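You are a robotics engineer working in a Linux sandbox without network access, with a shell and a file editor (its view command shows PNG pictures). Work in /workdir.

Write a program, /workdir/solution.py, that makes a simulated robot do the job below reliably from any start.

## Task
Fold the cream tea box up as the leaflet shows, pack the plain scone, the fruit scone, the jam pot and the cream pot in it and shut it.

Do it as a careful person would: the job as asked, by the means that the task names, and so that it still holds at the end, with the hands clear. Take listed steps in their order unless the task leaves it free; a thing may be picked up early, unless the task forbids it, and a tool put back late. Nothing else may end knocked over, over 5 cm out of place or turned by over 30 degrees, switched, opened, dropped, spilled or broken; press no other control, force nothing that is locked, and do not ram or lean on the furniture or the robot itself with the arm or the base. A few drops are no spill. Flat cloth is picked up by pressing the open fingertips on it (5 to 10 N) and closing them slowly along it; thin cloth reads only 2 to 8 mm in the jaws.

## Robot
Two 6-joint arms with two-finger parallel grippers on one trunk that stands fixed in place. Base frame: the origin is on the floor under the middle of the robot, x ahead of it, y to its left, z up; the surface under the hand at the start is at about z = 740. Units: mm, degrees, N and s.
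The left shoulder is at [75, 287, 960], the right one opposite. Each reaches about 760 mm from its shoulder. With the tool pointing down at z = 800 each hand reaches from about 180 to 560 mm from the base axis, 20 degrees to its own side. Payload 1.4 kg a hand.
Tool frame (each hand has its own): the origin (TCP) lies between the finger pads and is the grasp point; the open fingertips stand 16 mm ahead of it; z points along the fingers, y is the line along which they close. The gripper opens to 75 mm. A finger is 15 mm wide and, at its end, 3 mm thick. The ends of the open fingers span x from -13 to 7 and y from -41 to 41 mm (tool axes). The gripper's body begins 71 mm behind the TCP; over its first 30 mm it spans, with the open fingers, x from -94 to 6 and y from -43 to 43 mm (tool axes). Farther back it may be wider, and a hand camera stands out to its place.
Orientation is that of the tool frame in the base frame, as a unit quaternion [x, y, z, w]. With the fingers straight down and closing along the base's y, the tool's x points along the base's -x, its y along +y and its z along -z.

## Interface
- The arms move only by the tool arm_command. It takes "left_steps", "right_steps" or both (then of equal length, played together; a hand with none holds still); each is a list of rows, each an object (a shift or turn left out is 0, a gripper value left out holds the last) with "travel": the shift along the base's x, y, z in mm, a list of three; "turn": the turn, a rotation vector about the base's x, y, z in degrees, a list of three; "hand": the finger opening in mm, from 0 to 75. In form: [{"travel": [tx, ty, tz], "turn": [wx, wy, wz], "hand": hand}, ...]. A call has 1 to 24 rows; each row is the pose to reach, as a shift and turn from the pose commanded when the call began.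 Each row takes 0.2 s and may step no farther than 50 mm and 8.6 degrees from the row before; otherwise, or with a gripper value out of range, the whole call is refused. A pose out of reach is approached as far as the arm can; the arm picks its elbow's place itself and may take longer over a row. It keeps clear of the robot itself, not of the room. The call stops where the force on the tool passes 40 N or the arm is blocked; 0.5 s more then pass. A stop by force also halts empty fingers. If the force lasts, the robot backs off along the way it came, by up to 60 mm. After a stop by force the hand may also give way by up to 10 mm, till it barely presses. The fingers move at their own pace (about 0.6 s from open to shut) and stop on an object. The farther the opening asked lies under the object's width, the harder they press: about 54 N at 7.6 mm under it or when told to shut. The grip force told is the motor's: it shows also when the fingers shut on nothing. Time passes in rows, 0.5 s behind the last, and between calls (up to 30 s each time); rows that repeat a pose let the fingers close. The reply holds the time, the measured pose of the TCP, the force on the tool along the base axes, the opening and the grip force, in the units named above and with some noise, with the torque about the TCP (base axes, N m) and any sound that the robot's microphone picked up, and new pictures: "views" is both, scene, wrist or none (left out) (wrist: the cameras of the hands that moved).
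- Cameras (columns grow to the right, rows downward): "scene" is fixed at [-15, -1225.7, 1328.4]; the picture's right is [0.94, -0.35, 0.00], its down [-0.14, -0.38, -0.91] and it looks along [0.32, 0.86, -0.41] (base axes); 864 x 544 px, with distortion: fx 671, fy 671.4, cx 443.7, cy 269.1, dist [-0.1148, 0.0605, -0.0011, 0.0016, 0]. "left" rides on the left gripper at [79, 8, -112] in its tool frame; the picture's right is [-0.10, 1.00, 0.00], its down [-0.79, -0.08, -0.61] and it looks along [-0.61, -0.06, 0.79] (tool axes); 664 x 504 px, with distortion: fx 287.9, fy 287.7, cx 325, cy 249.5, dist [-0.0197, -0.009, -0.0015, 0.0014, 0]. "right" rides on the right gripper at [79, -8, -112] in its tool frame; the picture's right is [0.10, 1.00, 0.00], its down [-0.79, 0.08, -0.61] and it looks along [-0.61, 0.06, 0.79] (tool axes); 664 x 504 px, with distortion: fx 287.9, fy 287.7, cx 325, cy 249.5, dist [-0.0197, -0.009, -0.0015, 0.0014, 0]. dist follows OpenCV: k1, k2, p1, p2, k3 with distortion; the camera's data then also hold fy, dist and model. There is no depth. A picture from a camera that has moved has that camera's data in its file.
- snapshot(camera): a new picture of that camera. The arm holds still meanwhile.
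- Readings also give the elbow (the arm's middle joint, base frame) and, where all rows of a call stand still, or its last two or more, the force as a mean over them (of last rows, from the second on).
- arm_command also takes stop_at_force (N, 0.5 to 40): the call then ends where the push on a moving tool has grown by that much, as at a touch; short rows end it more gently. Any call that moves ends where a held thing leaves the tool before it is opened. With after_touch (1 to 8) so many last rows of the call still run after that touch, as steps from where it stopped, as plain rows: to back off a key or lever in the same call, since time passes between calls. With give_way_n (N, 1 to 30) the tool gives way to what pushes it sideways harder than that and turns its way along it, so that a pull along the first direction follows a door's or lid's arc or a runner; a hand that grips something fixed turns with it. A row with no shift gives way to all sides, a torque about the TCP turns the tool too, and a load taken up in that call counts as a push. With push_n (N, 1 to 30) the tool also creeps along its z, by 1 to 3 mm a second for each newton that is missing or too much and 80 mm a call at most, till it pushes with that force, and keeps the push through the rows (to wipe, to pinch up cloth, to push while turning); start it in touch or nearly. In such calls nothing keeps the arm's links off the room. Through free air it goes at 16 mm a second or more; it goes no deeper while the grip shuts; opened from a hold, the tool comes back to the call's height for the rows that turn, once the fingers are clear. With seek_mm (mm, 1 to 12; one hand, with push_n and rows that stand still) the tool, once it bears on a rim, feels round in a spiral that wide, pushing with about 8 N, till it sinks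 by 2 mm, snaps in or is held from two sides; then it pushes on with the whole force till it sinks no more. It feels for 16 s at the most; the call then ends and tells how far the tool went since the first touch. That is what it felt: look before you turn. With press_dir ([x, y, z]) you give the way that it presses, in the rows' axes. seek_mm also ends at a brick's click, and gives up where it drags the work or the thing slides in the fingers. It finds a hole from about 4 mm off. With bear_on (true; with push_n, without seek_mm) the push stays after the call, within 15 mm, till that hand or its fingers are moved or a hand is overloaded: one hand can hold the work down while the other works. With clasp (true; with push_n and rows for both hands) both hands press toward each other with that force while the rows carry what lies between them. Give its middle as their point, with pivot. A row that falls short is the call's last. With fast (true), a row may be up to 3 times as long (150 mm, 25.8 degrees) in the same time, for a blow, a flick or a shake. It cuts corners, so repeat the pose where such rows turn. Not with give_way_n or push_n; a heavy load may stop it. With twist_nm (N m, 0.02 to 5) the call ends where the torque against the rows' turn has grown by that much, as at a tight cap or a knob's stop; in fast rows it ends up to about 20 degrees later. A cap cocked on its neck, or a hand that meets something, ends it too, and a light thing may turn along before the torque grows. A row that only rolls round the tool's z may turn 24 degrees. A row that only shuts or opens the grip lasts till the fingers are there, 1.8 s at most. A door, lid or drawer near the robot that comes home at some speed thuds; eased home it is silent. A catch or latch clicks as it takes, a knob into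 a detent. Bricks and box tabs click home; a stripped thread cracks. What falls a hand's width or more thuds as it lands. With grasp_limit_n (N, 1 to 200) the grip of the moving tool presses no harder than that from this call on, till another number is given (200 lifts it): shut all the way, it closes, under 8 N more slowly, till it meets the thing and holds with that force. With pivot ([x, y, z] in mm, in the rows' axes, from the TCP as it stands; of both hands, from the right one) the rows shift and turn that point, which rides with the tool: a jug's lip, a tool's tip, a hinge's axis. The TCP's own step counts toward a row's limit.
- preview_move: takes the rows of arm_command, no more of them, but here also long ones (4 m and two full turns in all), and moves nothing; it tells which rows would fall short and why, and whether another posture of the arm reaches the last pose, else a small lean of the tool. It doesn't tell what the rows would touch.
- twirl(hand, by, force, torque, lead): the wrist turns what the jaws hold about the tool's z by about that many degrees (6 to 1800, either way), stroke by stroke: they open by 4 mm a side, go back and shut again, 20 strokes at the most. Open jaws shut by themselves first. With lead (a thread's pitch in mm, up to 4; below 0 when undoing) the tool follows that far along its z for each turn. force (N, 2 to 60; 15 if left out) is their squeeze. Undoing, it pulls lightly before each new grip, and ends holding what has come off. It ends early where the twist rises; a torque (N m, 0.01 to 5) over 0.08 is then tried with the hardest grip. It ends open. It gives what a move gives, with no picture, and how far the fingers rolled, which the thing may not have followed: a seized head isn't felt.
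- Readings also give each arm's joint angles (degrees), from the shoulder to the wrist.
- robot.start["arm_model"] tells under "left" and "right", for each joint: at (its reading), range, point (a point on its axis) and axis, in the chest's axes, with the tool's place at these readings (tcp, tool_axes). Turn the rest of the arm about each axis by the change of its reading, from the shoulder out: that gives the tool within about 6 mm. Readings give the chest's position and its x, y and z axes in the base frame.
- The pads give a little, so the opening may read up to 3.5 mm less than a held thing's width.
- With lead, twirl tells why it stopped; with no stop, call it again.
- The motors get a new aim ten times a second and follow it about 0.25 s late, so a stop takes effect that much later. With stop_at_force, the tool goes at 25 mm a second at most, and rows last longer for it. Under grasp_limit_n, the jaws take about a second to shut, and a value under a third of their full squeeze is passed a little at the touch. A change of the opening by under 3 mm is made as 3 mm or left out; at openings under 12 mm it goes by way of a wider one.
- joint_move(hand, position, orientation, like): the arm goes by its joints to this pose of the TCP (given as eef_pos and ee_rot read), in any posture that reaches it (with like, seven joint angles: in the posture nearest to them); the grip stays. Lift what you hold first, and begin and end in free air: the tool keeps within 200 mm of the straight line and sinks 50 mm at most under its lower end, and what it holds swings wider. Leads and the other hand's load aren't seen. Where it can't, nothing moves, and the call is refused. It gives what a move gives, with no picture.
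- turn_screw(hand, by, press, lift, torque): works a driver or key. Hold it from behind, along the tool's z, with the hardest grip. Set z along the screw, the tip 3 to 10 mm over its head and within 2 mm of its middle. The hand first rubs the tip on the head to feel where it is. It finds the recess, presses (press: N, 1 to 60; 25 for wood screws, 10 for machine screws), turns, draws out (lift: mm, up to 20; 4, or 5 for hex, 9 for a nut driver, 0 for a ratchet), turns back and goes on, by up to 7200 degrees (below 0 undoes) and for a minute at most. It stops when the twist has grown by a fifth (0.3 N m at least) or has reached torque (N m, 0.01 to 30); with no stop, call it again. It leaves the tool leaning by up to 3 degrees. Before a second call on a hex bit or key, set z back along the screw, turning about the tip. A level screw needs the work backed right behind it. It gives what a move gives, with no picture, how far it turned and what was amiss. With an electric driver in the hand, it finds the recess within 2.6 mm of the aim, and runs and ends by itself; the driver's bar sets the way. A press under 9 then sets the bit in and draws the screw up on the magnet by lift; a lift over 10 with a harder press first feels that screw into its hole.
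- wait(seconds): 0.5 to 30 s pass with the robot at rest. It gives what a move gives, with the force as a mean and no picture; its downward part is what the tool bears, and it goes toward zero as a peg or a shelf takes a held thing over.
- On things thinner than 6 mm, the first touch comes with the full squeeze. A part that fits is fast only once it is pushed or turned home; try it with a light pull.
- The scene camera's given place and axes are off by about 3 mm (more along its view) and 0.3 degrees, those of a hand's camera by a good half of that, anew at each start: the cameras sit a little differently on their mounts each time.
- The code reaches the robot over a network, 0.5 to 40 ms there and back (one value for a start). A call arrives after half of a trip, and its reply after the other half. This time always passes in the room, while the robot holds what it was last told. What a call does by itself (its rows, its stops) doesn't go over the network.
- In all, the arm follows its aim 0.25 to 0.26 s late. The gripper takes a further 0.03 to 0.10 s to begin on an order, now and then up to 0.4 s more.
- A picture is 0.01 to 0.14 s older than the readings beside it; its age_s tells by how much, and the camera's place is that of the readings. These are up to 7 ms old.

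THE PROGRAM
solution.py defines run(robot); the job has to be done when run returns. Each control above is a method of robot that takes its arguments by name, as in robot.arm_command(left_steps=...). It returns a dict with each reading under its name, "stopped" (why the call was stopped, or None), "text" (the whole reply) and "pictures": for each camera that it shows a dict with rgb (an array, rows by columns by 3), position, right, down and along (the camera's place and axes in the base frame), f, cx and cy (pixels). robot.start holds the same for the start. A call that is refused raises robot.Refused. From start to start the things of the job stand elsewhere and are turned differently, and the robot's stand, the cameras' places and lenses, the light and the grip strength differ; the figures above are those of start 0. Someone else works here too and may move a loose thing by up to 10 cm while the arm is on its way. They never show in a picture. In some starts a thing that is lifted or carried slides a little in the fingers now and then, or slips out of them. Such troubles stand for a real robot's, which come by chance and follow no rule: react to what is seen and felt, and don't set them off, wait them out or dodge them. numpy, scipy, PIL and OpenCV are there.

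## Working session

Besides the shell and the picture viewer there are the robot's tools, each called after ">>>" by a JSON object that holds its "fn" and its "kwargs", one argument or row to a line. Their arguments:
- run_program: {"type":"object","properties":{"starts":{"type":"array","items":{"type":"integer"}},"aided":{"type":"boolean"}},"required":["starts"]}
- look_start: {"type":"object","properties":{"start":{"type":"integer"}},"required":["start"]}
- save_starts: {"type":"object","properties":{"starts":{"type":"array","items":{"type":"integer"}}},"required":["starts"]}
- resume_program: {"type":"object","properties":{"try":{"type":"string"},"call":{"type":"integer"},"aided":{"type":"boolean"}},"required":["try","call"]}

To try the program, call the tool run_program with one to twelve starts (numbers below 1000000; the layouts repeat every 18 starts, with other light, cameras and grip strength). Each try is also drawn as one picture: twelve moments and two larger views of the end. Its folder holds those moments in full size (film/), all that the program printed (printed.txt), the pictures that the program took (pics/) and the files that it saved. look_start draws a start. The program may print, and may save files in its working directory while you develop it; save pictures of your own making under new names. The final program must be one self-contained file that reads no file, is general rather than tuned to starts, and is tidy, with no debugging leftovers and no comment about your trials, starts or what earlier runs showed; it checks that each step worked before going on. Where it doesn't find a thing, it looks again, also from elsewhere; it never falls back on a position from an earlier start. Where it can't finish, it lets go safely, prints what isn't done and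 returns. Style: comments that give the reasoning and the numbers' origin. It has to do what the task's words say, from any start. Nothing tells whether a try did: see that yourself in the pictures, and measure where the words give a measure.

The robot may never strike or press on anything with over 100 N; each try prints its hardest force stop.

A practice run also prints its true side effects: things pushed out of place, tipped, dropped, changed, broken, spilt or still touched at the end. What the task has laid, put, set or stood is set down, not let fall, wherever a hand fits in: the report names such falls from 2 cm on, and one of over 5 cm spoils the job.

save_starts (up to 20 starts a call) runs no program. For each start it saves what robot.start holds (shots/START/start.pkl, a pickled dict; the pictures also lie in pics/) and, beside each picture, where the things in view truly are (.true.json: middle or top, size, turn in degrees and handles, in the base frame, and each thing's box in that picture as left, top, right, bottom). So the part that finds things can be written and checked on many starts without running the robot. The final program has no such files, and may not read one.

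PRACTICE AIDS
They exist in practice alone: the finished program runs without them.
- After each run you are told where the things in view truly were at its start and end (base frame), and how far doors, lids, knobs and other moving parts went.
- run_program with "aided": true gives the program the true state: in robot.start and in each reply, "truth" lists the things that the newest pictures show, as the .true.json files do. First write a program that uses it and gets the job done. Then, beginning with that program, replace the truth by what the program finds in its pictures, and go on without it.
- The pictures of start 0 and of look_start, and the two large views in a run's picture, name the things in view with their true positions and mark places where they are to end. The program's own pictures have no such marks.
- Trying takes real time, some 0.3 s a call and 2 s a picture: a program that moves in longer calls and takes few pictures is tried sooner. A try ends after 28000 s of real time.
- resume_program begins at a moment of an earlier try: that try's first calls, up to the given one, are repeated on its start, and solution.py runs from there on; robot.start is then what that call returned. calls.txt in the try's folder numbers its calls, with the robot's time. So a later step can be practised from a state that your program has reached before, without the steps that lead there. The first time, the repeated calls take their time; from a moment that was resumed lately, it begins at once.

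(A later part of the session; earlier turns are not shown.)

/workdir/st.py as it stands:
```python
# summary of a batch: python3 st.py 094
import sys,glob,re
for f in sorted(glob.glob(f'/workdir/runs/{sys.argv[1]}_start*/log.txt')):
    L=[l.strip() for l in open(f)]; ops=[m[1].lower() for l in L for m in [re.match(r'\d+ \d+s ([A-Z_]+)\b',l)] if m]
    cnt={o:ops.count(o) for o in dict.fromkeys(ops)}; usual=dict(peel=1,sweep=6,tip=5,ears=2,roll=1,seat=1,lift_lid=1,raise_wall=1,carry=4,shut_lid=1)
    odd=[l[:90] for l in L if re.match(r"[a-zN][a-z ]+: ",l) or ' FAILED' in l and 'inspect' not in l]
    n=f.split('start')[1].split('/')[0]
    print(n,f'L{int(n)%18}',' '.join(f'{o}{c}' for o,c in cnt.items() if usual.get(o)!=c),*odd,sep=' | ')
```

>>> {"fn": "run_program", "kwargs": {
  "starts": [216,217,218,219,220,221,222,223],
  "aided": true
}}

```text
start 216: the program ran to its end; ended at 931 s after 552 calls; force stops 0; side effects: none; picture: runs/107_start216/film.png
truly, at the start (base frame, mm): cream tea box middle [443.0, 8.0, 741.0], turned 176.0 degrees; plain scone middle [447.0, 347.0, 760.0], turned 157.0 degrees; cream tea box inside top [442.0, 6.0, 743.0], turned 176.0 degrees; fruit scone middle [530.0, 312.0, 760.0], turned -163.0 degrees; jam pot middle [465.0, -460.0, 760.0], turned 110.0 degrees; cream pot middle [380.0, -490.0, 759.0], turned 110.0 degrees; cream tea box right front ear middle [344.0, 127.0, 741.0], turned to -0.0 degrees (shut 90.0, open 0.0); cream tea box right side middle [337.0, 15.0, 741.0], turned to 0.0 degrees (shut 90.0, open 0.0); cream tea box front wall middle [450.0, 118.0, 741.0], turned to -0.0 degrees (shut 90.0, open 0.0); cream tea box wall top middle [451.0, 143.0, 741.0], turned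 to 0.0 degrees (shut 90.0, open 0.0); cream tea box inner wall middle [453.0, 168.0, 741.0], turned to 0.0 degrees (shut 90.0, open 0.0); cream tea box right lid wing middle [333.0, -205.0, 741.0], turned to 0.0 degrees (shut 90.0, open 0.0); cream tea box right back ear middle [330.0, -95.0, 741.0], turned to 0.0 degrees (shut 90.0, open 0.0); cream tea box lid middle [429.0, -208.0, 741.0], turned to 0.0 degrees (shut 90.0, open 0.0); cream tea box back wall middle [436.0, -103.0, 741.0], turned to -0.0 degrees (shut 90.0, open 0.0); cream tea box left front ear middle [555.0, 114.0, 741.0], turned to -0.0 degrees (shut 90.0, open 0.0)
truly, at the end (base frame, mm): cream tea box inside top [400.0, 28.0, 743.0], turned 179.0 degrees; cream tea box wall top middle [401.0, 116.0, 785.0], turned to 88.3 degrees (shut 90.0, open 0.0); cream tea box right side middle [316.0, 31.0, 763.0], turned to 89.6 degrees (shut 90.0, open 0.0); cream tea box right lid wing middle [320.0, 26.0, 765.0], turned to 88.7 degrees (shut 90.0, open 0.0); cream tea box lid middle [400.0, 23.0, 781.0], turned to 95.0 degrees (shut 90.0, open 0.0); cream tea box inner wall middle [401.0, 112.0, 764.0], turned to 90.7 degrees (shut 90.0, open 0.0); cream tea box front wall middle [402.0, 119.0, 763.0], turned to 89.3 degrees (shut 90.0, open 0.0); cream tea box lid flap middle [401.0, 108.0, 761.0], turned to 84.5 degrees (shut 90.0, open 0.0); cream tea box right back ear middle [339.0, -55.0, 763.0], turned to 89.3 degrees (shut 90.0, open 0.0); cream tea box back wall middle [399.0, -60.0, 763.0], turned to 87.2 degrees (shut 90.0, open 0.0); cream tea box left side middle [484.0, 29.0, 763.0], turned to 90.5 degrees (shut 90.0, open 0.0); scone tray middle [488.0, 329.0, 745.0], turned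 -113.0 degrees; preserves tray middle [422.0, -475.0, 745.0], turned 110.0 degrees; box leaflet middle [702.0, -88.0, 873.0], turned -92.0 degrees
truly, parts that move: cream tea box right front ear turns from 90 (shut) to 0 (open) degrees: -0 at the start, -27.9 to 140.3 on the way, 89.5 at the end; cream tea box right side turns from 90 (shut) to 0 (open) degrees: 0 at the start, -0.1 to 146.5 on the way, 89.6 at the end; cream tea box front wall turns from 90 (shut) to 0 (open) degrees: -0 at the start, -0.1 to 90.6 on the way, 89.3 at the end; cream tea box wall top turns from 90 (shut) to 0 (open) degrees: 0 at the start, -0.4 to 97.4 on the way, 88.3 at the end; cream tea box inner wall turns from 90 (shut) to 0 (open) degrees: 0 at the start, 0 to 109.6 on the way, 90.7 at the end; cream tea box right lid wing turns from 90 (shut) to 0 (open) degrees: 0 at the start, 0 to 150 on the way, 88.7 at the end; cream tea box right back ear turns from 90 (shut) to 0 (open) degrees: 0 at the start, -27.9 to 147.8 on the way, 89.3 at the end; cream tea box lid turns from 90 (shut) to 0 (open) degrees: 0 at the start, -8.1 to 95.1 on the way, 95 at the end
done

start 217: the program ran to its end; ended at 913 s after 529 calls; force stops 0; side effects: none; picture: runs/107_start217/film.png
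truly, at the start (base frame, mm): cream tea box middle [393.0, 63.0, 741.0], turned 176.0 degrees; plain scone middle [462.0, 432.0, 760.0], turned 13.0 degrees; cream tea box inside top [393.0, 61.0, 743.0], turned 176.0 degrees; fruit scone middle [375.0, 412.0, 760.0], turned 53.0 degrees; jam pot middle [516.0, -422.0, 760.0], turned 15.0 degrees; cream pot middle [492.0, -335.0, 759.0], turned 15.0 degrees; cream tea box right lid wing middle [281.0, -149.0, 741.0], turned to 0.0 degrees (shut 90.0, open 0.0); cream tea box lid middle [377.0, -153.0, 741.0], turned to 0.0 degrees (shut 90.0, open 0.0); cream tea box right back ear middle [280.0, -39.0, 741.0], turned to 0.0 degrees (shut 90.0, open 0.0); cream tea box back wall middle [385.0, -48.0, 741.0], turned to -0.0 degrees (shut 90.0, open 0.0); cream tea box lid flap middle [370.0, -253.0, 741.0], turned to 0.0 degrees (shut 90.0, open 0.0); scone tray middle [419.0, 422.0, 745.0], turned 103.0 degrees; cream tea box left lid wing middle [473.0, -163.0, 741.0], turned to 0.0 degrees (shut 90.0, open 0.0); cream tea box left back ear middle [490.0, -55.0, 741.0], turned to 0.0 degrees (shut 90.0, open 0.0); cream tea box right side middle [288.0, 71.0, 741.0], turned to 0.0 degrees (shut 90.0, open 0.0); cream tea box left side middle [499.0, 55.0, 741.0], turned to 0.0 degrees (shut 90.0, open 0.0)
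truly, at the end (base frame, mm): cream tea box inside top [385.0, 45.0, 743.0], turned 176.0 degrees; cream tea box wall top middle [390.0, 132.0, 785.0], turned to 88.2 degrees (shut 90.0, open 0.0); cream tea box right side middle [301.0, 52.0, 763.0], turned to 89.6 degrees (shut 90.0, open 0.0); cream tea box right lid wing middle [305.0, 47.0, 765.0], turned to 90.1 degrees (shut 90.0, open 0.0); cream tea box lid middle [384.0, 39.0, 781.0], turned to 95.0 degrees (shut 90.0, open 0.0); cream tea box right back ear middle [320.0, -36.0, 763.0], turned to 89.3 degrees (shut 90.0, open 0.0); cream tea box inner wall middle [390.0, 128.0, 764.0], turned to 90.8 degrees (shut 90.0, open 0.0); cream tea box front wall middle [390.0, 136.0, 763.0], turned to 89.3 degrees (shut 90.0, open 0.0); cream tea box lid flap middle [390.0, 124.0, 761.0], turned to 84.6 degrees (shut 90.0, open 0.0); cream tea box back wall middle [379.0, -44.0, 763.0], turned to 87.2 degrees (shut 90.0, open 0.0); cream tea box left side middle [469.0, 41.0, 763.0], turned to 89.9 degrees (shut 90.0, open 0.0); preserves tray middle [504.0, -378.0, 745.0], turned 15.0 degrees; scone tray middle [419.0, 422.0, 745.0], turned 103.0 degrees; box leaflet middle [714.0, 51.0, 873.0], turned -80.0 degrees
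truly, parts that move: cream tea box right lid wing turns from 90 (shut) to 0 (open) degrees: 0 at the start, 0 to 160.2 on the way, 90.1 at the end; cream tea box lid turns from 90 (shut) to 0 (open) degrees: 0 at the start, -8.6 to 95 on the way, 95 at the end; cream tea box right back ear turns from 90 (shut) to 0 (open) degrees: 0 at the start, -27.9 to 148.6 on the way, 89.3 at the end; cream tea box back wall turns from 90 (shut) to 0 (open) degrees: -0 at the start, -25.3 to 90.7 on the way, 87.2 at the end; cream tea box lid flap turns from 90 (shut) to 0 (open) degrees: 0 at the start, 0 to 123.9 on the way, 84.6 at the end; cream tea box left lid wing turns from 90 (shut) to 0 (open) degrees: 0 at the start, 0 to 159.2 on the way, 94.7 at the end; cream tea box left back ear turns from 90 (shut) to 0 (open) degrees: 0 at the start, -28.2 to 157.5 on the way, 89.3 at the end; cream tea box right side turns from 90 (shut) to 0 (open) degrees: 0 at the start, -0.1 to 146.5 on the way, 89.6 at the end
done

start 218: the program ran to its end; ended at 1006 s after 593 calls; force stops 0; side effects: none; picture: runs/107_start218/film.png
truly, at the start (base frame, mm): cream tea box middle [457.0, 111.0, 741.0], turned 142.0 degrees; plain scone middle [541.0, 491.0, 760.0], turned 151.0 degrees; cream tea box inside top [456.0, 109.0, 743.0], turned 142.0 degrees; fruit scone middle [619.0, 447.0, 760.0], turned -169.0 degrees; jam pot middle [561.0, -283.0, 760.0], turned 177.0 degrees; cream pot middle [556.0, -373.0, 759.0], turned 177.0 degrees; cream tea box right side middle [374.0, 175.0, 741.0], turned to 0.0 degrees (shut 90.0, open 0.0); cream tea box right front ear middle [443.0, 265.0, 741.0], turned to 0.0 degrees (shut 90.0, open 0.0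); cream tea box right back ear middle [307.0, 88.0, 741.0], turned to 0.0 degrees (shut 90.0, open 0.0); cream tea box front wall middle [525.0, 199.0, 741.0], turned to -0.0 degrees (shut 90.0, open 0.0); cream tea box wall top middle [540.0, 218.0, 741.0], turned to -0.0 degrees (shut 90.0, open 0.0); cream tea box inner wall middle [555.0, 238.0, 741.0], turned to 0.0 degrees (shut 90.0, open 0.0); cream tea box back wall middle [390.0, 23.0, 741.0], turned to -0.0 degrees (shut 90.0, open 0.0); preserves tray middle [558.0, -328.0, 745.0], turned 177.0 degrees; cream tea box right lid wing middle [247.0, -4.0, 741.0], turned to 0.0 degrees (shut 90.0, open 0.0); cream tea box left side middle [541.0, 46.0, 741.0], turned to 0.0 degrees (shut 90.0, open 0.0)
truly, at the end (base frame, mm): cream tea box inside top [388.0, 33.0, 743.0], turned 176.0 degrees; cream tea box wall top middle [395.0, 121.0, 785.0], turned to 88.4 degrees (shut 90.0, open 0.0); cream tea box right lid wing middle [309.0, 36.0, 765.0], turned to 90.3 degrees (shut 90.0, open 0.0); cream tea box right side middle [305.0, 41.0, 763.0], turned to 90.0 degrees (shut 90.0, open 0.0); cream tea box lid middle [388.0, 28.0, 781.0], turned to 95.0 degrees (shut 90.0, open 0.0); cream tea box inner wall middle [395.0, 117.0, 764.0], turned to 90.6 degrees (shut 90.0, open 0.0); cream tea box front wall middle [395.0, 124.0, 763.0], turned to 89.3 degrees (shut 90.0, open 0.0); cream tea box lid flap middle [394.0, 112.0, 761.0], turned to 84.6 degrees (shut 90.0, open 0.0); cream tea box right back ear middle [323.0, -46.0, 763.0], turned to 89.4 degrees (shut 90.0, open 0.0); cream tea box back wall middle [382.0, -55.0, 763.0], turned to 87.2 degrees (shut 90.0, open 0.0); cream tea box left side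 middle [472.0, 29.0, 763.0], turned to 89.7 degrees (shut 90.0, open 0.0); preserves tray middle [559.0, -336.0, 745.0], turned 179.0 degrees
truly, parts that move: cream tea box right side turns from 90 (shut) to 0 (open) degrees: 0 at the start, -1 to 146.7 on the way, 90 at the end; cream tea box right front ear turns from 90 (shut) to 0 (open) degrees: 0 at the start, -28.7 to 140.3 on the way, 89.5 at the end; cream tea box right back ear turns from 90 (shut) to 0 (open) degrees: 0 at the start, -28.6 to 148.4 on the way, 89.4 at the end; cream tea box front wall turns from 90 (shut) to 0 (open) degrees: -0 at the start, -0.1 to 89.9 on the way, 89.3 at the end; cream tea box wall top turns from 90 (shut) to 0 (open) degrees: -0 at the start, -0 to 97.7 on the way, 88.4 at the end; cream tea box inner wall turns from 90 (shut) to 0 (open) degrees: 0 at the start, 0 to 108.9 on the way, 90.6 at the end; cream tea box back wall turns from 90 (shut) to 0 (open) degrees: -0 at the start, -24.6 to 90.8 on the way, 87.2 at the end; cream tea box right lid wing turns from 90 (shut) to 0 (open) degrees: 0 at the start, 0 to 158 on the way, 90.3 at the end
done

start 219: the program ran to its end; ended at 962 s after 555 calls; force stops 0; side effects: none; picture: runs/107_start219/film.png
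truly, at the start (base frame, mm): cream tea box middle [344.0, 128.0, 741.0], turned 178.0 degrees; plain scone middle [429.0, 401.0, 760.0], turned -161.0 degrees; cream tea box inside top [344.0, 126.0, 743.0], turned 178.0 degrees; fruit scone middle [514.0, 430.0, 760.0], turned -121.0 degrees; jam pot middle [391.0, -420.0, 760.0], turned -23.0 degrees; cream pot middle [426.0, -337.0, 759.0], turned -23.0 degrees; cream tea box front wall middle [349.0, 239.0, 741.0], turned to -0.0 degrees (shut 90.0, open 0.0); cream tea box wall top middle [350.0, 264.0, 741.0], turned to 0.0 degrees (shut 90.0, open 0.0); cream tea box inner wall middle [351.0, 288.0, 741.0], turned to 0.0 degrees (shut 90.0, open 0.0); preserves tray middle [408.0, -378.0, 745.0], turned -23.0 degrees; cream tea box left front ear middle [454.0, 237.0, 741.0], turned to -0.0 degrees (shut 90.0, open 0.0); cream tea box right front ear middle [243.0, 245.0, 741.0], turned to -0.0 degrees (shut 90.0, open 0.0); cream tea box left side middle [450.0, 124.0, 741.0], turned to 0.0 degrees (shut 90.0, open 0.0); cream tea box right side middle [238.0, 133.0, 741.0], turned to 0.0 degrees (shut 90.0, open 0.0); cream tea box back wall middle [339.0, 17.0, 741.0], turned to -0.0 degrees (shut 90.0, open 0.0); cream tea box left back ear middle [445.0, 14.0, 741.0], turned to 0.0 degrees (shut 90.0, open 0.0)
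truly, at the end (base frame, mm): cream tea box inside top [389.0, 74.0, 743.0], turned 178.0 degrees; cream tea box wall top middle [392.0, 162.0, 785.0], turned to 88.8 degrees (shut 90.0, open 0.0); cream tea box right side middle [305.0, 78.0, 763.0], turned to 89.6 degrees (shut 90.0, open 0.0); cream tea box right lid wing middle [310.0, 73.0, 765.0], turned to 90.1 degrees (shut 90.0, open 0.0); cream tea box lid middle [389.0, 69.0, 781.0], turned to 95.0 degrees (shut 90.0, open 0.0); cream tea box inner wall middle [392.0, 158.0, 763.0], turned to 90.3 degrees (shut 90.0, open 0.0); cream tea box front wall middle [392.0, 165.0, 763.0], turned to 89.3 degrees (shut 90.0, open 0.0); cream tea box right back ear middle [327.0, -8.0, 763.0], turned to 89.3 degrees (shut 90.0, open 0.0); cream tea box lid flap middle [392.0, 153.0, 761.0], turned to 84.5 degrees (shut 90.0, open 0.0); cream tea box back wall middle [386.0, -14.0, 763.0], turned to 87.2 degrees (shut 90.0, open 0.0); cream tea box left side middle [473.0, 73.0, 763.0], turned to 90.3 degrees (shut 90.0, open 0.0); preserves tray middle [408.0, -378.0, 745.0], turned -23.0 degrees; box leaflet middle [664.0, 45.0, 873.0], turned -85.0 degrees; scone tray middle [472.0, 416.0, 745.0], turned -71.0 degrees
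truly, parts that move: cream tea box front wall turns from 90 (shut) to 0 (open) degrees: -0 at the start, -0.1 to 90.3 on the way, 89.3 at the end; cream tea box wall top turns from 90 (shut) to 0 (open) degrees: 0 at the start, 0 to 97.6 on the way, 88.8 at the end; cream tea box inner wall turns from 90 (shut) to 0 (open) degrees: 0 at the start, 0 to 110.8 on the way, 90.3 at the end; cream tea box left front ear turns from 90 (shut) to 0 (open) degrees: -0 at the start, -28.5 to 145.5 on the way, 89.5 at the end; cream tea box right front ear turns from 90 (shut) to 0 (open) degrees: -0 at the start, -28.5 to 143.2 on the way, 89.5 at the end; cream tea box left side turns from 90 (shut) to 0 (open) degrees: 0 at the start, 0 to 146.7 on the way, 90.3 at the end; cream tea box right side turns from 90 (shut) to 0 (open) degrees: 0 at the start, 0 to 146.7 on the way, 89.6 at the end; cream tea box back wall turns from 90 (shut) to 0 (open) degrees: -0 at the start, -26.1 to 90.7 on the way, 87.2 at the end
done

start 220: the program ran to its end; ended at 987 s after 576 calls; force stops 0; side effects: none; picture: runs/107_start220/film.png
truly, at the start (base frame, mm): cream tea box middle [501.0, -10.0, 741.0], turned 169.0 degrees; plain scone middle [432.0, 343.0, 760.0], turned 156.0 degrees; cream tea box inside top [501.0, -12.0, 743.0], turned 169.0 degrees; fruit scone middle [514.0, 307.0, 760.0], turned -164.0 degrees; jam pot middle [502.0, -493.0, 760.0], turned -45.0 degrees; cream pot middle [565.0, -429.0, 759.0], turned -45.0 degrees; cream tea box right front ear middle [419.0, 120.0, 741.0], turned to -0.0 degrees (shut 90.0, open 0.0); cream tea box right side middle [398.0, 9.0, 741.0], turned to 0.0 degrees (shut 90.0, open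 0.0); cream tea box front wall middle [522.0, 98.0, 741.0], turned to -0.0 degrees (shut 90.0, open 0.0); cream tea box wall top middle [527.0, 123.0, 741.0], turned to 0.0 degrees (shut 90.0, open 0.0); cream tea box right back ear middle [377.0, -99.0, 741.0], turned to 0.0 degrees (shut 90.0, open 0.0); cream tea box inner wall middle [531.0, 147.0, 741.0], turned to 0.0 degrees (shut 90.0, open 0.0); scone tray middle [473.0, 325.0, 745.0], turned -114.0 degrees; cream tea box lid flap middle [442.0, -322.0, 741.0], turned to 0.0 degrees (shut 90.0, open 0.0); cream tea box back wall middle [481.0, -119.0, 741.0], turned to -0.0 degrees (shut 90.0, open 0.0); preserves tray middle [533.0, -461.0, 745.0], turned -45.0 degrees
truly, at the end (base frame, mm): cream tea box inside top [387.0, 41.0, 743.0], turned 175.0 degrees; cream tea box wall top middle [394.0, 128.0, 785.0], turned to 88.6 degrees (shut 90.0, open 0.0); cream tea box right side middle [303.0, 49.0, 763.0], turned to 89.7 degrees (shut 90.0, open 0.0); cream tea box right lid wing middle [308.0, 44.0, 765.0], turned to 89.8 degrees (shut 90.0, open 0.0); cream tea box lid middle [387.0, 36.0, 781.0], turned to 95.0 degrees (shut 90.0, open 0.0); cream tea box inner wall middle [394.0, 125.0, 764.0], turned to 90.5 degrees (shut 90.0, open 0.0); cream tea box right back ear middle [321.0, -38.0, 763.0], turned to 89.3 degrees (shut 90.0, open 0.0); cream tea box front wall middle [394.0, 132.0, 763.0], turned to 89.3 degrees (shut 90.0, open 0.0); cream tea box lid flap middle [393.0, 120.0, 761.0], turned to 84.6 degrees (shut 90.0, open 0.0); cream tea box back wall middle [380.0, -47.0, 763.0], turned to 87.2 degrees (shut 90.0, open 0.0); cream tea box left side middle [471.0, 36.0, 763.0], turned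 to 90.2 degrees (shut 90.0, open 0.0); scone tray middle [473.0, 325.0, 745.0], turned -114.0 degrees
truly, parts that move: cream tea box right front ear turns from 90 (shut) to 0 (open) degrees: -0 at the start, -34.2 to 138.2 on the way, 89.5 at the end; cream tea box right side turns from 90 (shut) to 0 (open) degrees: 0 at the start, -1.4 to 147.9 on the way, 89.7 at the end; cream tea box front wall turns from 90 (shut) to 0 (open) degrees: -0 at the start, -0.1 to 90.4 on the way, 89.3 at the end; cream tea box wall top turns from 90 (shut) to 0 (open) degrees: 0 at the start, -0.2 to 97.5 on the way, 88.6 at the end; cream tea box right back ear turns from 90 (shut) to 0 (open) degrees: 0 at the start, -34.1 to 148.7 on the way, 89.3 at the end; cream tea box inner wall turns from 90 (shut) to 0 (open) degrees: 0 at the start, 0 to 111.4 on the way, 90.5 at the end; cream tea box lid flap turns from 90 (shut) to 0 (open) degrees: 0 at the start, 0 to 119 on the way, 84.6 at the end; cream tea box back wall turns from 90 (shut) to 0 (open) degrees: -0 at the start, -26.5 to 90.8 on the way, 87.2 at the end
done

start 221: the program ran to its end; ended at 924 s after 530 calls; force stops 0; side effects: none; picture: runs/107_start221/film.png
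truly, at the start (base frame, mm): cream tea box middle [485.0, -126.0, 741.0], turned -176.0 degrees; plain scone middle [474.0, 262.0, 760.0], turned 147.0 degrees; cream tea box inside top [485.0, -128.0, 743.0], turned -176.0 degrees; fruit scone middle [550.0, 213.0, 760.0], turned -173.0 degrees; jam pot middle [330.0, -477.0, 760.0], turned -113.0 degrees; cream pot middle [413.0, -512.0, 759.0], turned -113.0 degrees; cream tea box right back ear middle [387.0, -242.0, 741.0], turned to 0.0 degrees (shut 90.0, open 0.0); cream tea box right lid wing middle [403.0, -351.0, 741.0], turned to 0.0 degrees (shut 90.0, open 0.0); scone tray middle [512.0, 237.0, 745.0], turned -123.0 degrees; cream tea box right side middle [379.0, -133.0, 741.0], turned to 0.0 degrees (shut 90.0, open 0.0); cream tea box back wall middle [492.0, -237.0, 741.0], turned to -0.0 degrees (shut 90.0, open 0.0); cream tea box lid middle [498.0, -342.0, 741.0], turned to 0.0 degrees (shut 90.0, open 0.0); preserves tray middle [372.0, -494.0, 745.0], turned -113.0 degrees; cream tea box right front ear middle [372.0, -20.0, 741.0], turned to -0.0 degrees (shut 90.0, open 0.0); cream tea box lid flap middle [505.0, -443.0, 741.0], turned to 0.0 degrees (shut 90.0, open 0.0); cream tea box left back ear middle [597.0, -229.0, 741.0], turned to 0.0 degrees (shut 90.0, open 0.0)
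truly, at the end (base frame, mm): cream tea box middle [399.0, 32.0, 741.0], turned 177.0 degrees; cream tea box inside top [399.0, 31.0, 743.0], turned 177.0 degrees; cream tea box wall top middle [404.0, 118.0, 785.0], turned to 88.5 degrees (shut 90.0, open 0.0); cream tea box right side middle [315.0, 37.0, 763.0], turned to 89.6 degrees (shut 90.0, open 0.0); cream tea box right lid wing middle [319.0, 32.0, 765.0], turned to 88.4 degrees (shut 90.0, open 0.0); cream tea box lid middle [399.0, 25.0, 781.0], turned to 95.0 degrees (shut 90.0, open 0.0); cream tea box inner wall middle [404.0, 114.0, 764.0], turned to 90.6 degrees (shut 90.0, open 0.0); cream tea box front wall middle [404.0, 121.0, 763.0], turned to 89.3 degrees (shut 90.0, open 0.0); cream tea box lid flap middle [404.0, 110.0, 761.0], turned to 84.5 degrees (shut 90.0, open 0.0); cream tea box right back ear middle [334.0, -50.0, 763.0], turned to 89.3 degrees (shut 90.0, open 0.0); cream tea box back wall middle [394.0, -58.0, 763.0], turned to 87.2 degrees (shut 90.0, open 0.0); cream tea box left side middle [483.0, 27.0, 763.0], turned to 91.0 degrees (shut 90.0, open 0.0); scone tray middle [512.0, 237.0, 745.0], turned -123.0 degrees; preserves tray middle [372.0, -494.0, 745.0], turned -113.0 degrees; box leaflet middle [705.0, -105.0, 873.0], turned -86.0 degrees
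truly, parts that move: cream tea box right back ear turns from 90 (shut) to 0 (open) degrees: 0 at the start, -28.3 to 149.1 on the way, 89.3 at the end; cream tea box right lid wing turns from 90 (shut) to 0 (open) degrees: 0 at the start, -0.1 to 149.3 on the way, 88.4 at the end; cream tea box right side turns from 90 (shut) to 0 (open) degrees: 0 at the start, -0.1 to 146.7 on the way, 89.6 at the end; cream tea box back wall turns from 90 (shut) to 0 (open) degrees: -0 at the start, -25.2 to 90.8 on the way, 87.2 at the end; cream tea box lid turns from 90 (shut) to 0 (open) degrees: 0 at the start, -8.8 to 95 on the way, 95 at the end; cream tea box right front ear turns from 90 (shut) to 0 (open) degrees: -0 at the start, -28.4 to 139.8 on the way, 89.5 at the end; cream tea box lid flap turns from 90 (shut) to 0 (open) degrees: 0 at the start, 0 to 122.9 on the way, 84.5 at the end; cream tea box left back ear turns from 90 (shut) to 0 (open) degrees: 0 at the start, -27.9 to 159.2 on the way, 89.4 at the end
done

start 222: the program ran to its end; ended at 927 s after 527 calls; force stops 0; side effects: none; picture: runs/107_start222/film.png
truly, at the start (base frame, mm): cream tea box middle [392.0, 103.0, 741.0], turned 156.0 degrees; plain scone middle [343.0, 360.0, 760.0], turned -109.0 degrees; cream tea box inside top [391.0, 101.0, 743.0], turned 156.0 degrees; fruit scone middle [372.0, 445.0, 760.0], turned -69.0 degrees; jam pot middle [427.0, -396.0, 760.0], turned -71.0 degrees; cream pot middle [512.0, -366.0, 759.0], turned -71.0 degrees; cream tea box right front ear middle [340.0, 248.0, 741.0], turned to -0.0 degrees (shut 90.0, open 0.0); cream tea box right side middle [295.0, 145.0, 741.0], turned to 0.0 degrees (shut 90.0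, open 0.0); cream tea box front wall middle [436.0, 204.0, 741.0], turned to -0.0 degrees (shut 90.0, open 0.0); cream tea box wall top middle [446.0, 227.0, 741.0], turned to -0.0 degrees (shut 90.0, open 0.0); cream tea box lid middle [306.0, -96.0, 741.0], turned to -0.0 degrees (shut 90.0, open 0.0); cream tea box inner wall middle [456.0, 249.0, 741.0], turned to 0.0 degrees (shut 90.0, open 0.0); cream tea box left lid wing middle [392.0, -137.0, 741.0], turned to 0.0 degrees (shut 90.0, open 0.0); cream tea box lid flap middle [265.0, -188.0, 741.0], turned to 0.0 degrees (shut 90.0, open 0.0); cream tea box right lid wing middle [216.0, -60.0, 741.0], turned to 0.0 degrees (shut 90.0, open 0.0); cream tea box back wall middle [348.0, 1.0, 741.0], turned to -0.0 degrees (shut 90.0, open 0.0)
truly, at the end (base frame, mm): cream tea box middle [395.0, 27.0, 741.0], turned 175.0 degrees; cream tea box inside top [395.0, 25.0, 743.0], turned 175.0 degrees; cream tea box wall top middle [403.0, 112.0, 785.0], turned to 88.0 degrees (shut 90.0, open 0.0); cream tea box right side middle [311.0, 34.0, 763.0], turned to 89.6 degrees (shut 90.0, open 0.0); cream tea box right lid wing middle [316.0, 29.0, 765.0], turned to 90.2 degrees (shut 90.0, open 0.0); cream tea box lid middle [394.0, 20.0, 781.0], turned to 95.0 degrees (shut 90.0, open 0.0); cream tea box inner wall middle [403.0, 109.0, 764.0], turned to 91.0 degrees (shut 90.0, open 0.0); cream tea box front wall middle [403.0, 116.0, 763.0], turned to 89.3 degrees (shut 90.0, open 0.0); cream tea box right back ear middle [328.0, -53.0, 763.0], turned to 89.4 degrees (shut 90.0, open 0.0); cream tea box lid flap middle [402.0, 104.0, 761.0], turned to 84.6 degrees (shut 90.0, open 0.0); cream tea box back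 wall middle [387.0, -63.0, 763.0], turned to 87.2 degrees (shut 90.0, open 0.0); cream tea box left side middle [479.0, 19.0, 763.0], turned to 90.4 degrees (shut 90.0, open 0.0); preserves tray middle [469.0, -381.0, 745.0], turned -71.0 degrees; scone tray middle [357.0, 402.0, 745.0], turned -19.0 degrees; box leaflet middle [724.0, 130.0, 873.0], turned -91.0 degrees
truly, parts that move: cream tea box right front ear turns from 90 (shut) to 0 (open) degrees: -0 at the start, -26.3 to 140.2 on the way, 89.5 at the end; cream tea box right side turns from 90 (shut) to 0 (open) degrees: 0 at the start, 0 to 145.4 on the way, 89.6 at the end; cream tea box front wall turns from 90 (shut) to 0 (open) degrees: -0 at the start, -0.1 to 90.1 on the way, 89.3 at the end; cream tea box wall top turns from 90 (shut) to 0 (open) degrees: -0 at the start, -0 to 97.5 on the way, 88 at the end; cream tea box lid turns from 90 (shut) to 0 (open) degrees: -0 at the start, -8.8 to 95 on the way, 95 at the end; cream tea box inner wall turns from 90 (shut) to 0 (open) degrees: 0 at the start, 0 to 108.9 on the way, 91 at the end; cream tea box left lid wing turns from 90 (shut) to 0 (open) degrees: 0 at the start, 0 to 159.8 on the way, 95.3 at the end; cream tea box lid flap turns from 90 (shut) to 0 (open) degrees: 0 at the start, -0.1 to 122.2 on the way, 84.6 at the end
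done

start 223: the program ran to its end; ended at 967 s after 561 calls; force stops 0; side effects: none; picture: runs/107_start223/film.png
truly, at the start (base frame, mm): cream tea box middle [340.0, 103.0, 741.0], turned 167.0 degrees; plain scone middle [405.0, 417.0, 760.0], turned -111.0 degrees; cream tea box inside top [340.0, 101.0, 743.0], turned 167.0 degrees; fruit scone middle [437.0, 501.0, 760.0], turned -71.0 degrees; jam pot middle [389.0, -357.0, 760.0], turned -66.0 degrees; cream pot middle [471.0, -321.0, 759.0], turned -66.0 degrees; preserves tray middle [430.0, -339.0, 745.0], turned -66.0 degrees; cream tea box right side middle [238.0, 128.0, 741.0], turned to 0.0 degrees (shut 90.0, open 0.0); cream tea box right front ear middle [264.0, 237.0, 741.0], turned to -0.0 degrees (shut 90.0, open 0.0); cream tea box front wall middle [366.0, 211.0, 741.0], turned to -0.0 degrees (shut 90.0, open 0.0); cream tea box wall top middle [372.0, 235.0, 741.0], turned to 0.0 degrees (shut 90.0, open 0.0); cream tea box inner wall middle [378.0, 259.0, 741.0], turned to 0.0 degrees (shut 90.0, open 0.0); cream tea box right back ear middle [212.0, 21.0, 741.0], turned to 0.0 degrees (shut 90.0, open 0.0); cream tea box back wall middle [314.0, -5.0, 741.0], turned to -0.0 degrees (shut 90.0, open 0.0); cream tea box left side middle [443.0, 78.0, 741.0], turned to 0.0 degrees (shut 90.0, open 0.0); cream tea box left front ear middle [469.0, 188.0, 741.0], turned to -0.0 degrees (shut 90.0, open 0.0)
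truly, at the end (base frame, mm): cream tea box inside top [381.0, 72.0, 743.0], turned 176.0 degrees; cream tea box wall top middle [386.0, 159.0, 785.0], turned to 88.2 degrees (shut 90.0, open 0.0); cream tea box right lid wing middle [301.0, 73.0, 765.0], turned to 89.8 degrees (shut 90.0, open 0.0); cream tea box right side middle [297.0, 78.0, 763.0], turned to 89.6 degrees (shut 90.0, open 0.0); cream tea box lid middle [381.0, 66.0, 781.0], turned to 95.0 degrees (shut 90.0, open 0.0); cream tea box inner wall middle [386.0, 155.0, 764.0], turned to 90.8 degrees (shut 90.0, open 0.0); cream tea box front wall middle [387.0, 162.0, 763.0], turned to 89.3 degrees (shut 90.0, open 0.0); cream tea box lid flap middle [386.0, 151.0, 761.0], turned to 84.6 degrees (shut 90.0, open 0.0); cream tea box right back ear middle [316.0, -9.0, 763.0], turned to 89.3 degrees (shut 90.0, open 0.0); cream tea box back wall middle [376.0, -17.0, 763.0], turned to 87.2 degrees (shut 90.0, open 0.0); cream tea box left side middle [465.0, 68.0, 763.0], turned to 90.2 degrees (shut 90.0, open 0.0); box leaflet middle [620.0, 97.0, 873.0], turned -94.0 degrees; preserves tray middle [430.0, -339.0, 745.0], turned -66.0 degrees; scone tray middle [421.0, 459.0, 745.0], turned -21.0 degrees
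truly, parts that move: cream tea box right side turns from 90 (shut) to 0 (open) degrees: 0 at the start, 0 to 144.8 on the way, 89.6 at the end; cream tea box right front ear turns from 90 (shut) to 0 (open) degrees: -0 at the start, -24.5 to 139.2 on the way, 89.5 at the end; cream tea box front wall turns from 90 (shut) to 0 (open) degrees: -0 at the start, -0.1 to 90.1 on the way, 89.3 at the end; cream tea box wall top turns from 90 (shut) to 0 (open) degrees: 0 at the start, 0 to 97.6 on the way, 88.2 at the end; cream tea box inner wall turns from 90 (shut) to 0 (open) degrees: 0 at the start, 0 to 109.7 on the way, 90.8 at the end; cream tea box right back ear turns from 90 (shut) to 0 (open) degrees: 0 at the start, -24.4 to 149 on the way, 89.3 at the end; cream tea box back wall turns from 90 (shut) to 0 (open) degrees: -0 at the start, -26.3 to 90.8 on the way, 87.2 at the end; cream tea box left side turns from 90 (shut) to 0 (open) degrees: 0 at the start, 0 to 145.7 on the way, 90.2 at the end
done
```

```bash
cd /workdir && python3 st.py 107 && for f in runs/107_start*/log.txt; do echo $f $(grep -c 'folded, packed and shut' $f) $(grep -E 'slid|bear z' $f | head -4); done; python3 lg.py 107_start216 | cut -c1-3500
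```

```text
216 | L0 | slide2 nudge1 carry5 | pack the cream pot: stopped in row 6 (right hand): the held thing left the tool; the comma
217 | L1 | slide1 haul1 nudge1
218 | L2 | slide1 haul4 nudge1
219 | L3 | slide1 nudge1 seat2 haul1
220 | L4 | slide1 haul4 nudge1
221 | L5 | slide1 nudge1 haul1
222 | L6 | slide1 haul1 nudge1
223 | L7 | slide2 haul2 nudge1
runs/107_start216/log.txt 1 395 bear z 80 w 43.6 [ 6. 5. -4.] tilt 0 425 bear z 81 w 43.9 [ 7. 4. -5.] tilt 0 485 bear z 201 w 28.7 [ 33. -38. -187.] tilt 0
runs/107_start217/log.txt 1 399 bear z 80 w 42.2 [ 6. 4. -5.] tilt 0 454 bear z 81 w 38.8 [ 9. -1. -7.] tilt 1 456 bear z 86 w 38.8 [ 8. 2. -8.] tilt 1 457 bear z 226 w 38.8 [ 8. 2. -8.] tilt 1
runs/107_start218/log.txt 1 486 bear z 80 w 43.2 [ 7. -4. -5.] tilt 1 490 bear z 81 w 43.2 [ 6. -4. -6.] tilt 1 512 bear z 81 w 39.2 [10. 3. -5.] tilt 0 514 bear z 84 w 39.2 [10. -0. -6.] tilt 1
runs/107_start219/log.txt 1
runs/107_start220/log.txt 1 501 bear z 80 w 38.9 [10. 3. -7.] tilt 0 503 bear z 82 w 38.9 [ 8. 1. -8.] tilt 1 504 bear z 225 w 38.9 [ 8. 2. -7.] tilt 1 530 bear z 81 w 47.0 [12. 1. -6.] tilt 0
runs/107_start221/log.txt 1 459 bear z 225 w 38.2 [-6. 3. -4.] tilt 1
runs/107_start222/log.txt 1 424 bear z 82 w 43.5 [ 8. 3. -5.] tilt 0 452 bear z 81 w 38.7 [ 8. 0. -6.] tilt 0 454 bear z 86 w 39.0 [ 7. 1. -7.] tilt 0 455 bear z 225 w 38.7 [ 7. 2. -6.] tilt 0
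runs/107_start223/log.txt 1 424 bear z 80 w 42.2 [ 7. 4. -4.] tilt 0 451 bear z 79 w 41.2 [ 6. 5. -4.] tilt 0 486 bear z 224 w 39.0 [ 7. 2. -4.] tilt 0
12 survey box[441.8 2 ] -4.4 edge 255 [-0.8 -1.8 0.2] [-2.7 1.1 1.2] | 12 PEEL | 12 SLIDE [401 32] | 23 i [84 85] (404,27) -0.9 | floor -1.5 | held LS=27 BW=8 | held LS=47 BW=14 | 49 i [87 87] (405,27) -0.8 LS=16/18? LBE=3/0 LW=3/1 | 49 SWEEP far side left 43 146 4 | 49 SLIDE [386 32] | 60 i [88 86] (390,30) -0.2 | held LS=146 LFE=-28 LBE=-28 | 76 i [89 88] (390,30) 0.3 LS=88/87 LFE=-13/-13 LBE=-12/-13 | 76 TIP left 1 45 46 | held RS=45 BW=15 | 95 i [93 90] (391,30) 0.5 RS=19/17 | 95 SWEEP near side right 43 150 4 | 99 a [87 85] (391,30) 0.4 RS=16/17 | held RS=146 RFE=-28 RBE=-28 | 111 i [94 93] (392,30) 0.7 RS=88/87 RFE=-13/-13 RBE=-13/-13 | 111 EARS left [-1, 1] 142 | 115 a [87 84] (391,30) 0.8 LFE=-16/-13? | held RFE=140 | held LS=78 RFE=83 LFE=145 | 131 i [91 82] (391,30) 0.6 RS=83/82 LS=80/78? RFE=84/83 LFE=87/86 | 131 TIP right -1 -62 33 | held FW=33 | 150 i [93 86] (391,31) 0.6 RS=88/87 FW=12/12 | 150 NUDGE 1 0 | 154 a [84 72] (391,31) 0.6 LBE=-14/-13 | 164 i [94 87] (391,31) 0.7 LS=88/87? | 164 ROLL 12 2 | ! 175 ['stopped in row 7 (left hand): the held thing left the tool | ! 183 ['heard: click, click'] | 192 i [91 89] (391,32) 0.5 RFE=84/90 LFE=87/90 FW=91/89 WT=82/80 IW=99/98 | 192 SEAT | 196 a [89 83] (391,31) 0.5 RFE=85/90 | 204 i [92 89] (390,31) 0.5 RFE=90/90 LFE=90/90 WT=88/89 IW=91/90 | 204 EARS right [1, -1] 146 | held LBE=159 | held RBE=148 LBE=94 | 224 i [89 88] (391,31) 0.4 RBE=87/88 LBE=95/94? | 224 TIP left 1 0 43 | held RW=38 | 243 i [91 88] (392,31) 0.5 LS=90/91 RW=11/15 | 243 SWEEP near wing right 34 144 | 247 a [83 80] (392,31) 0.4 RW=16/15 | held RW=150 | 259 i [92 93] (391,30) 1.7 RW=90/89 | 259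 TIP left -1 0 43 | held BW=-12 LID=12 LW=34 | 278 i [92 89] (393,30) 2.3 LW=18/14 | 278 SWEEP far wing right 34 144 | 282 a [77 73] (393,28) 2.1 RW=87/89 LW=15/14 | held LW=88 | 294 i [94 90] (396,25) -0.4 RW=90/89 LW=45/51 | 294 SWEEP far wing right 34 144 | 298 a [72 80] (396,25) -0.4 LW=50/51 | held LW=149 | 310 i [93 89] (401,22) -2.6 LW=87/89 | 310 TIP left -1 -30 38 | held BW=-26 LID=-8 FL=46 | 329 i [88 88] (399,23) -2.1 RBE=84/87 LBE=98/94? BW=1/5~ LID=-2/3 FL=19/18? | 329 SWEEP flap right 34 94 | 333 a [63 76] (398,22) -2.2 BW=2/-6 LID=-3/3 | held BW=-6 LID=4 FL=98 | 345 i [88 87] (399,21) -2.1 BW=1/2~ LID=-2/4 FL=56/57 | 345 LIFT_LID | 349 a [68 86] (399,21) -2.2 LBE=95/94? LID=-2/4 | held BW=60~ | 364 i [91 91] (400,20) -2.2 RBE=87/87 BW=21/20~ LID=-2/-1 | 364 RAISE_WALL | 368 a [89 52] (400,19) -2.2 BW=21/10~ LID=-2/11~ FL=53/57 | held BW=91~ LID=18 | 380 i [83 92] (399,19) -2.3 BW=46/44~ LID=3/6 FL=57/57 LW=90/88 | 385 see plain [443 336 745] 0.94 | 385 CARRY plain scone 0 | 389 see plain [446 336 745] 0.98 | 391 see plain [446 336 745] 0.98 | 395 bear z 80 w 43.6 [6 5 -4] tilt 0 | 400 carry [54 85] (399,19) -2.1 LID=5/0~ | 408 stow [66 86] (399,19) -2.1 BW=43/43 LID=6/0~ | 408 see plain [436 52 743] 0.91 | 411 see fruit [524 300 745] 0.80 | 414 see fruit [523 300 745] 0.93 | 414 CARRY fruit scone 0 | 418 see fruit [527 301 745] 0.97 | 420 see fruit [527 302 745] 0.98 | 425 bear z 81 w 43.9 [7 4 -5] tilt 0 | 430 carry [79 86] (399,19) -2.1 LID=5/0~ | 438 stow [75 87] (399,19) -2.1 RBE=90/88 LID=5/0~ | 438 see fruit [370 53 743] 0.94 | 443 see jam p [454 -467 745] 0.92 | 443 CARRY jam pot 0 | 447 see jam p [455 -468 745] 0.83 | 449 see jam p [454 -468 745] 0.84 | 461 carry [77 76] (399,19) -2.1 LID=5/6? LW=87/88 | 469 stow [76 83] (399,19) -2.1 | 469 see jam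 p [431 -15 743] 0.83 | 472 see cream [370 -495 7
```

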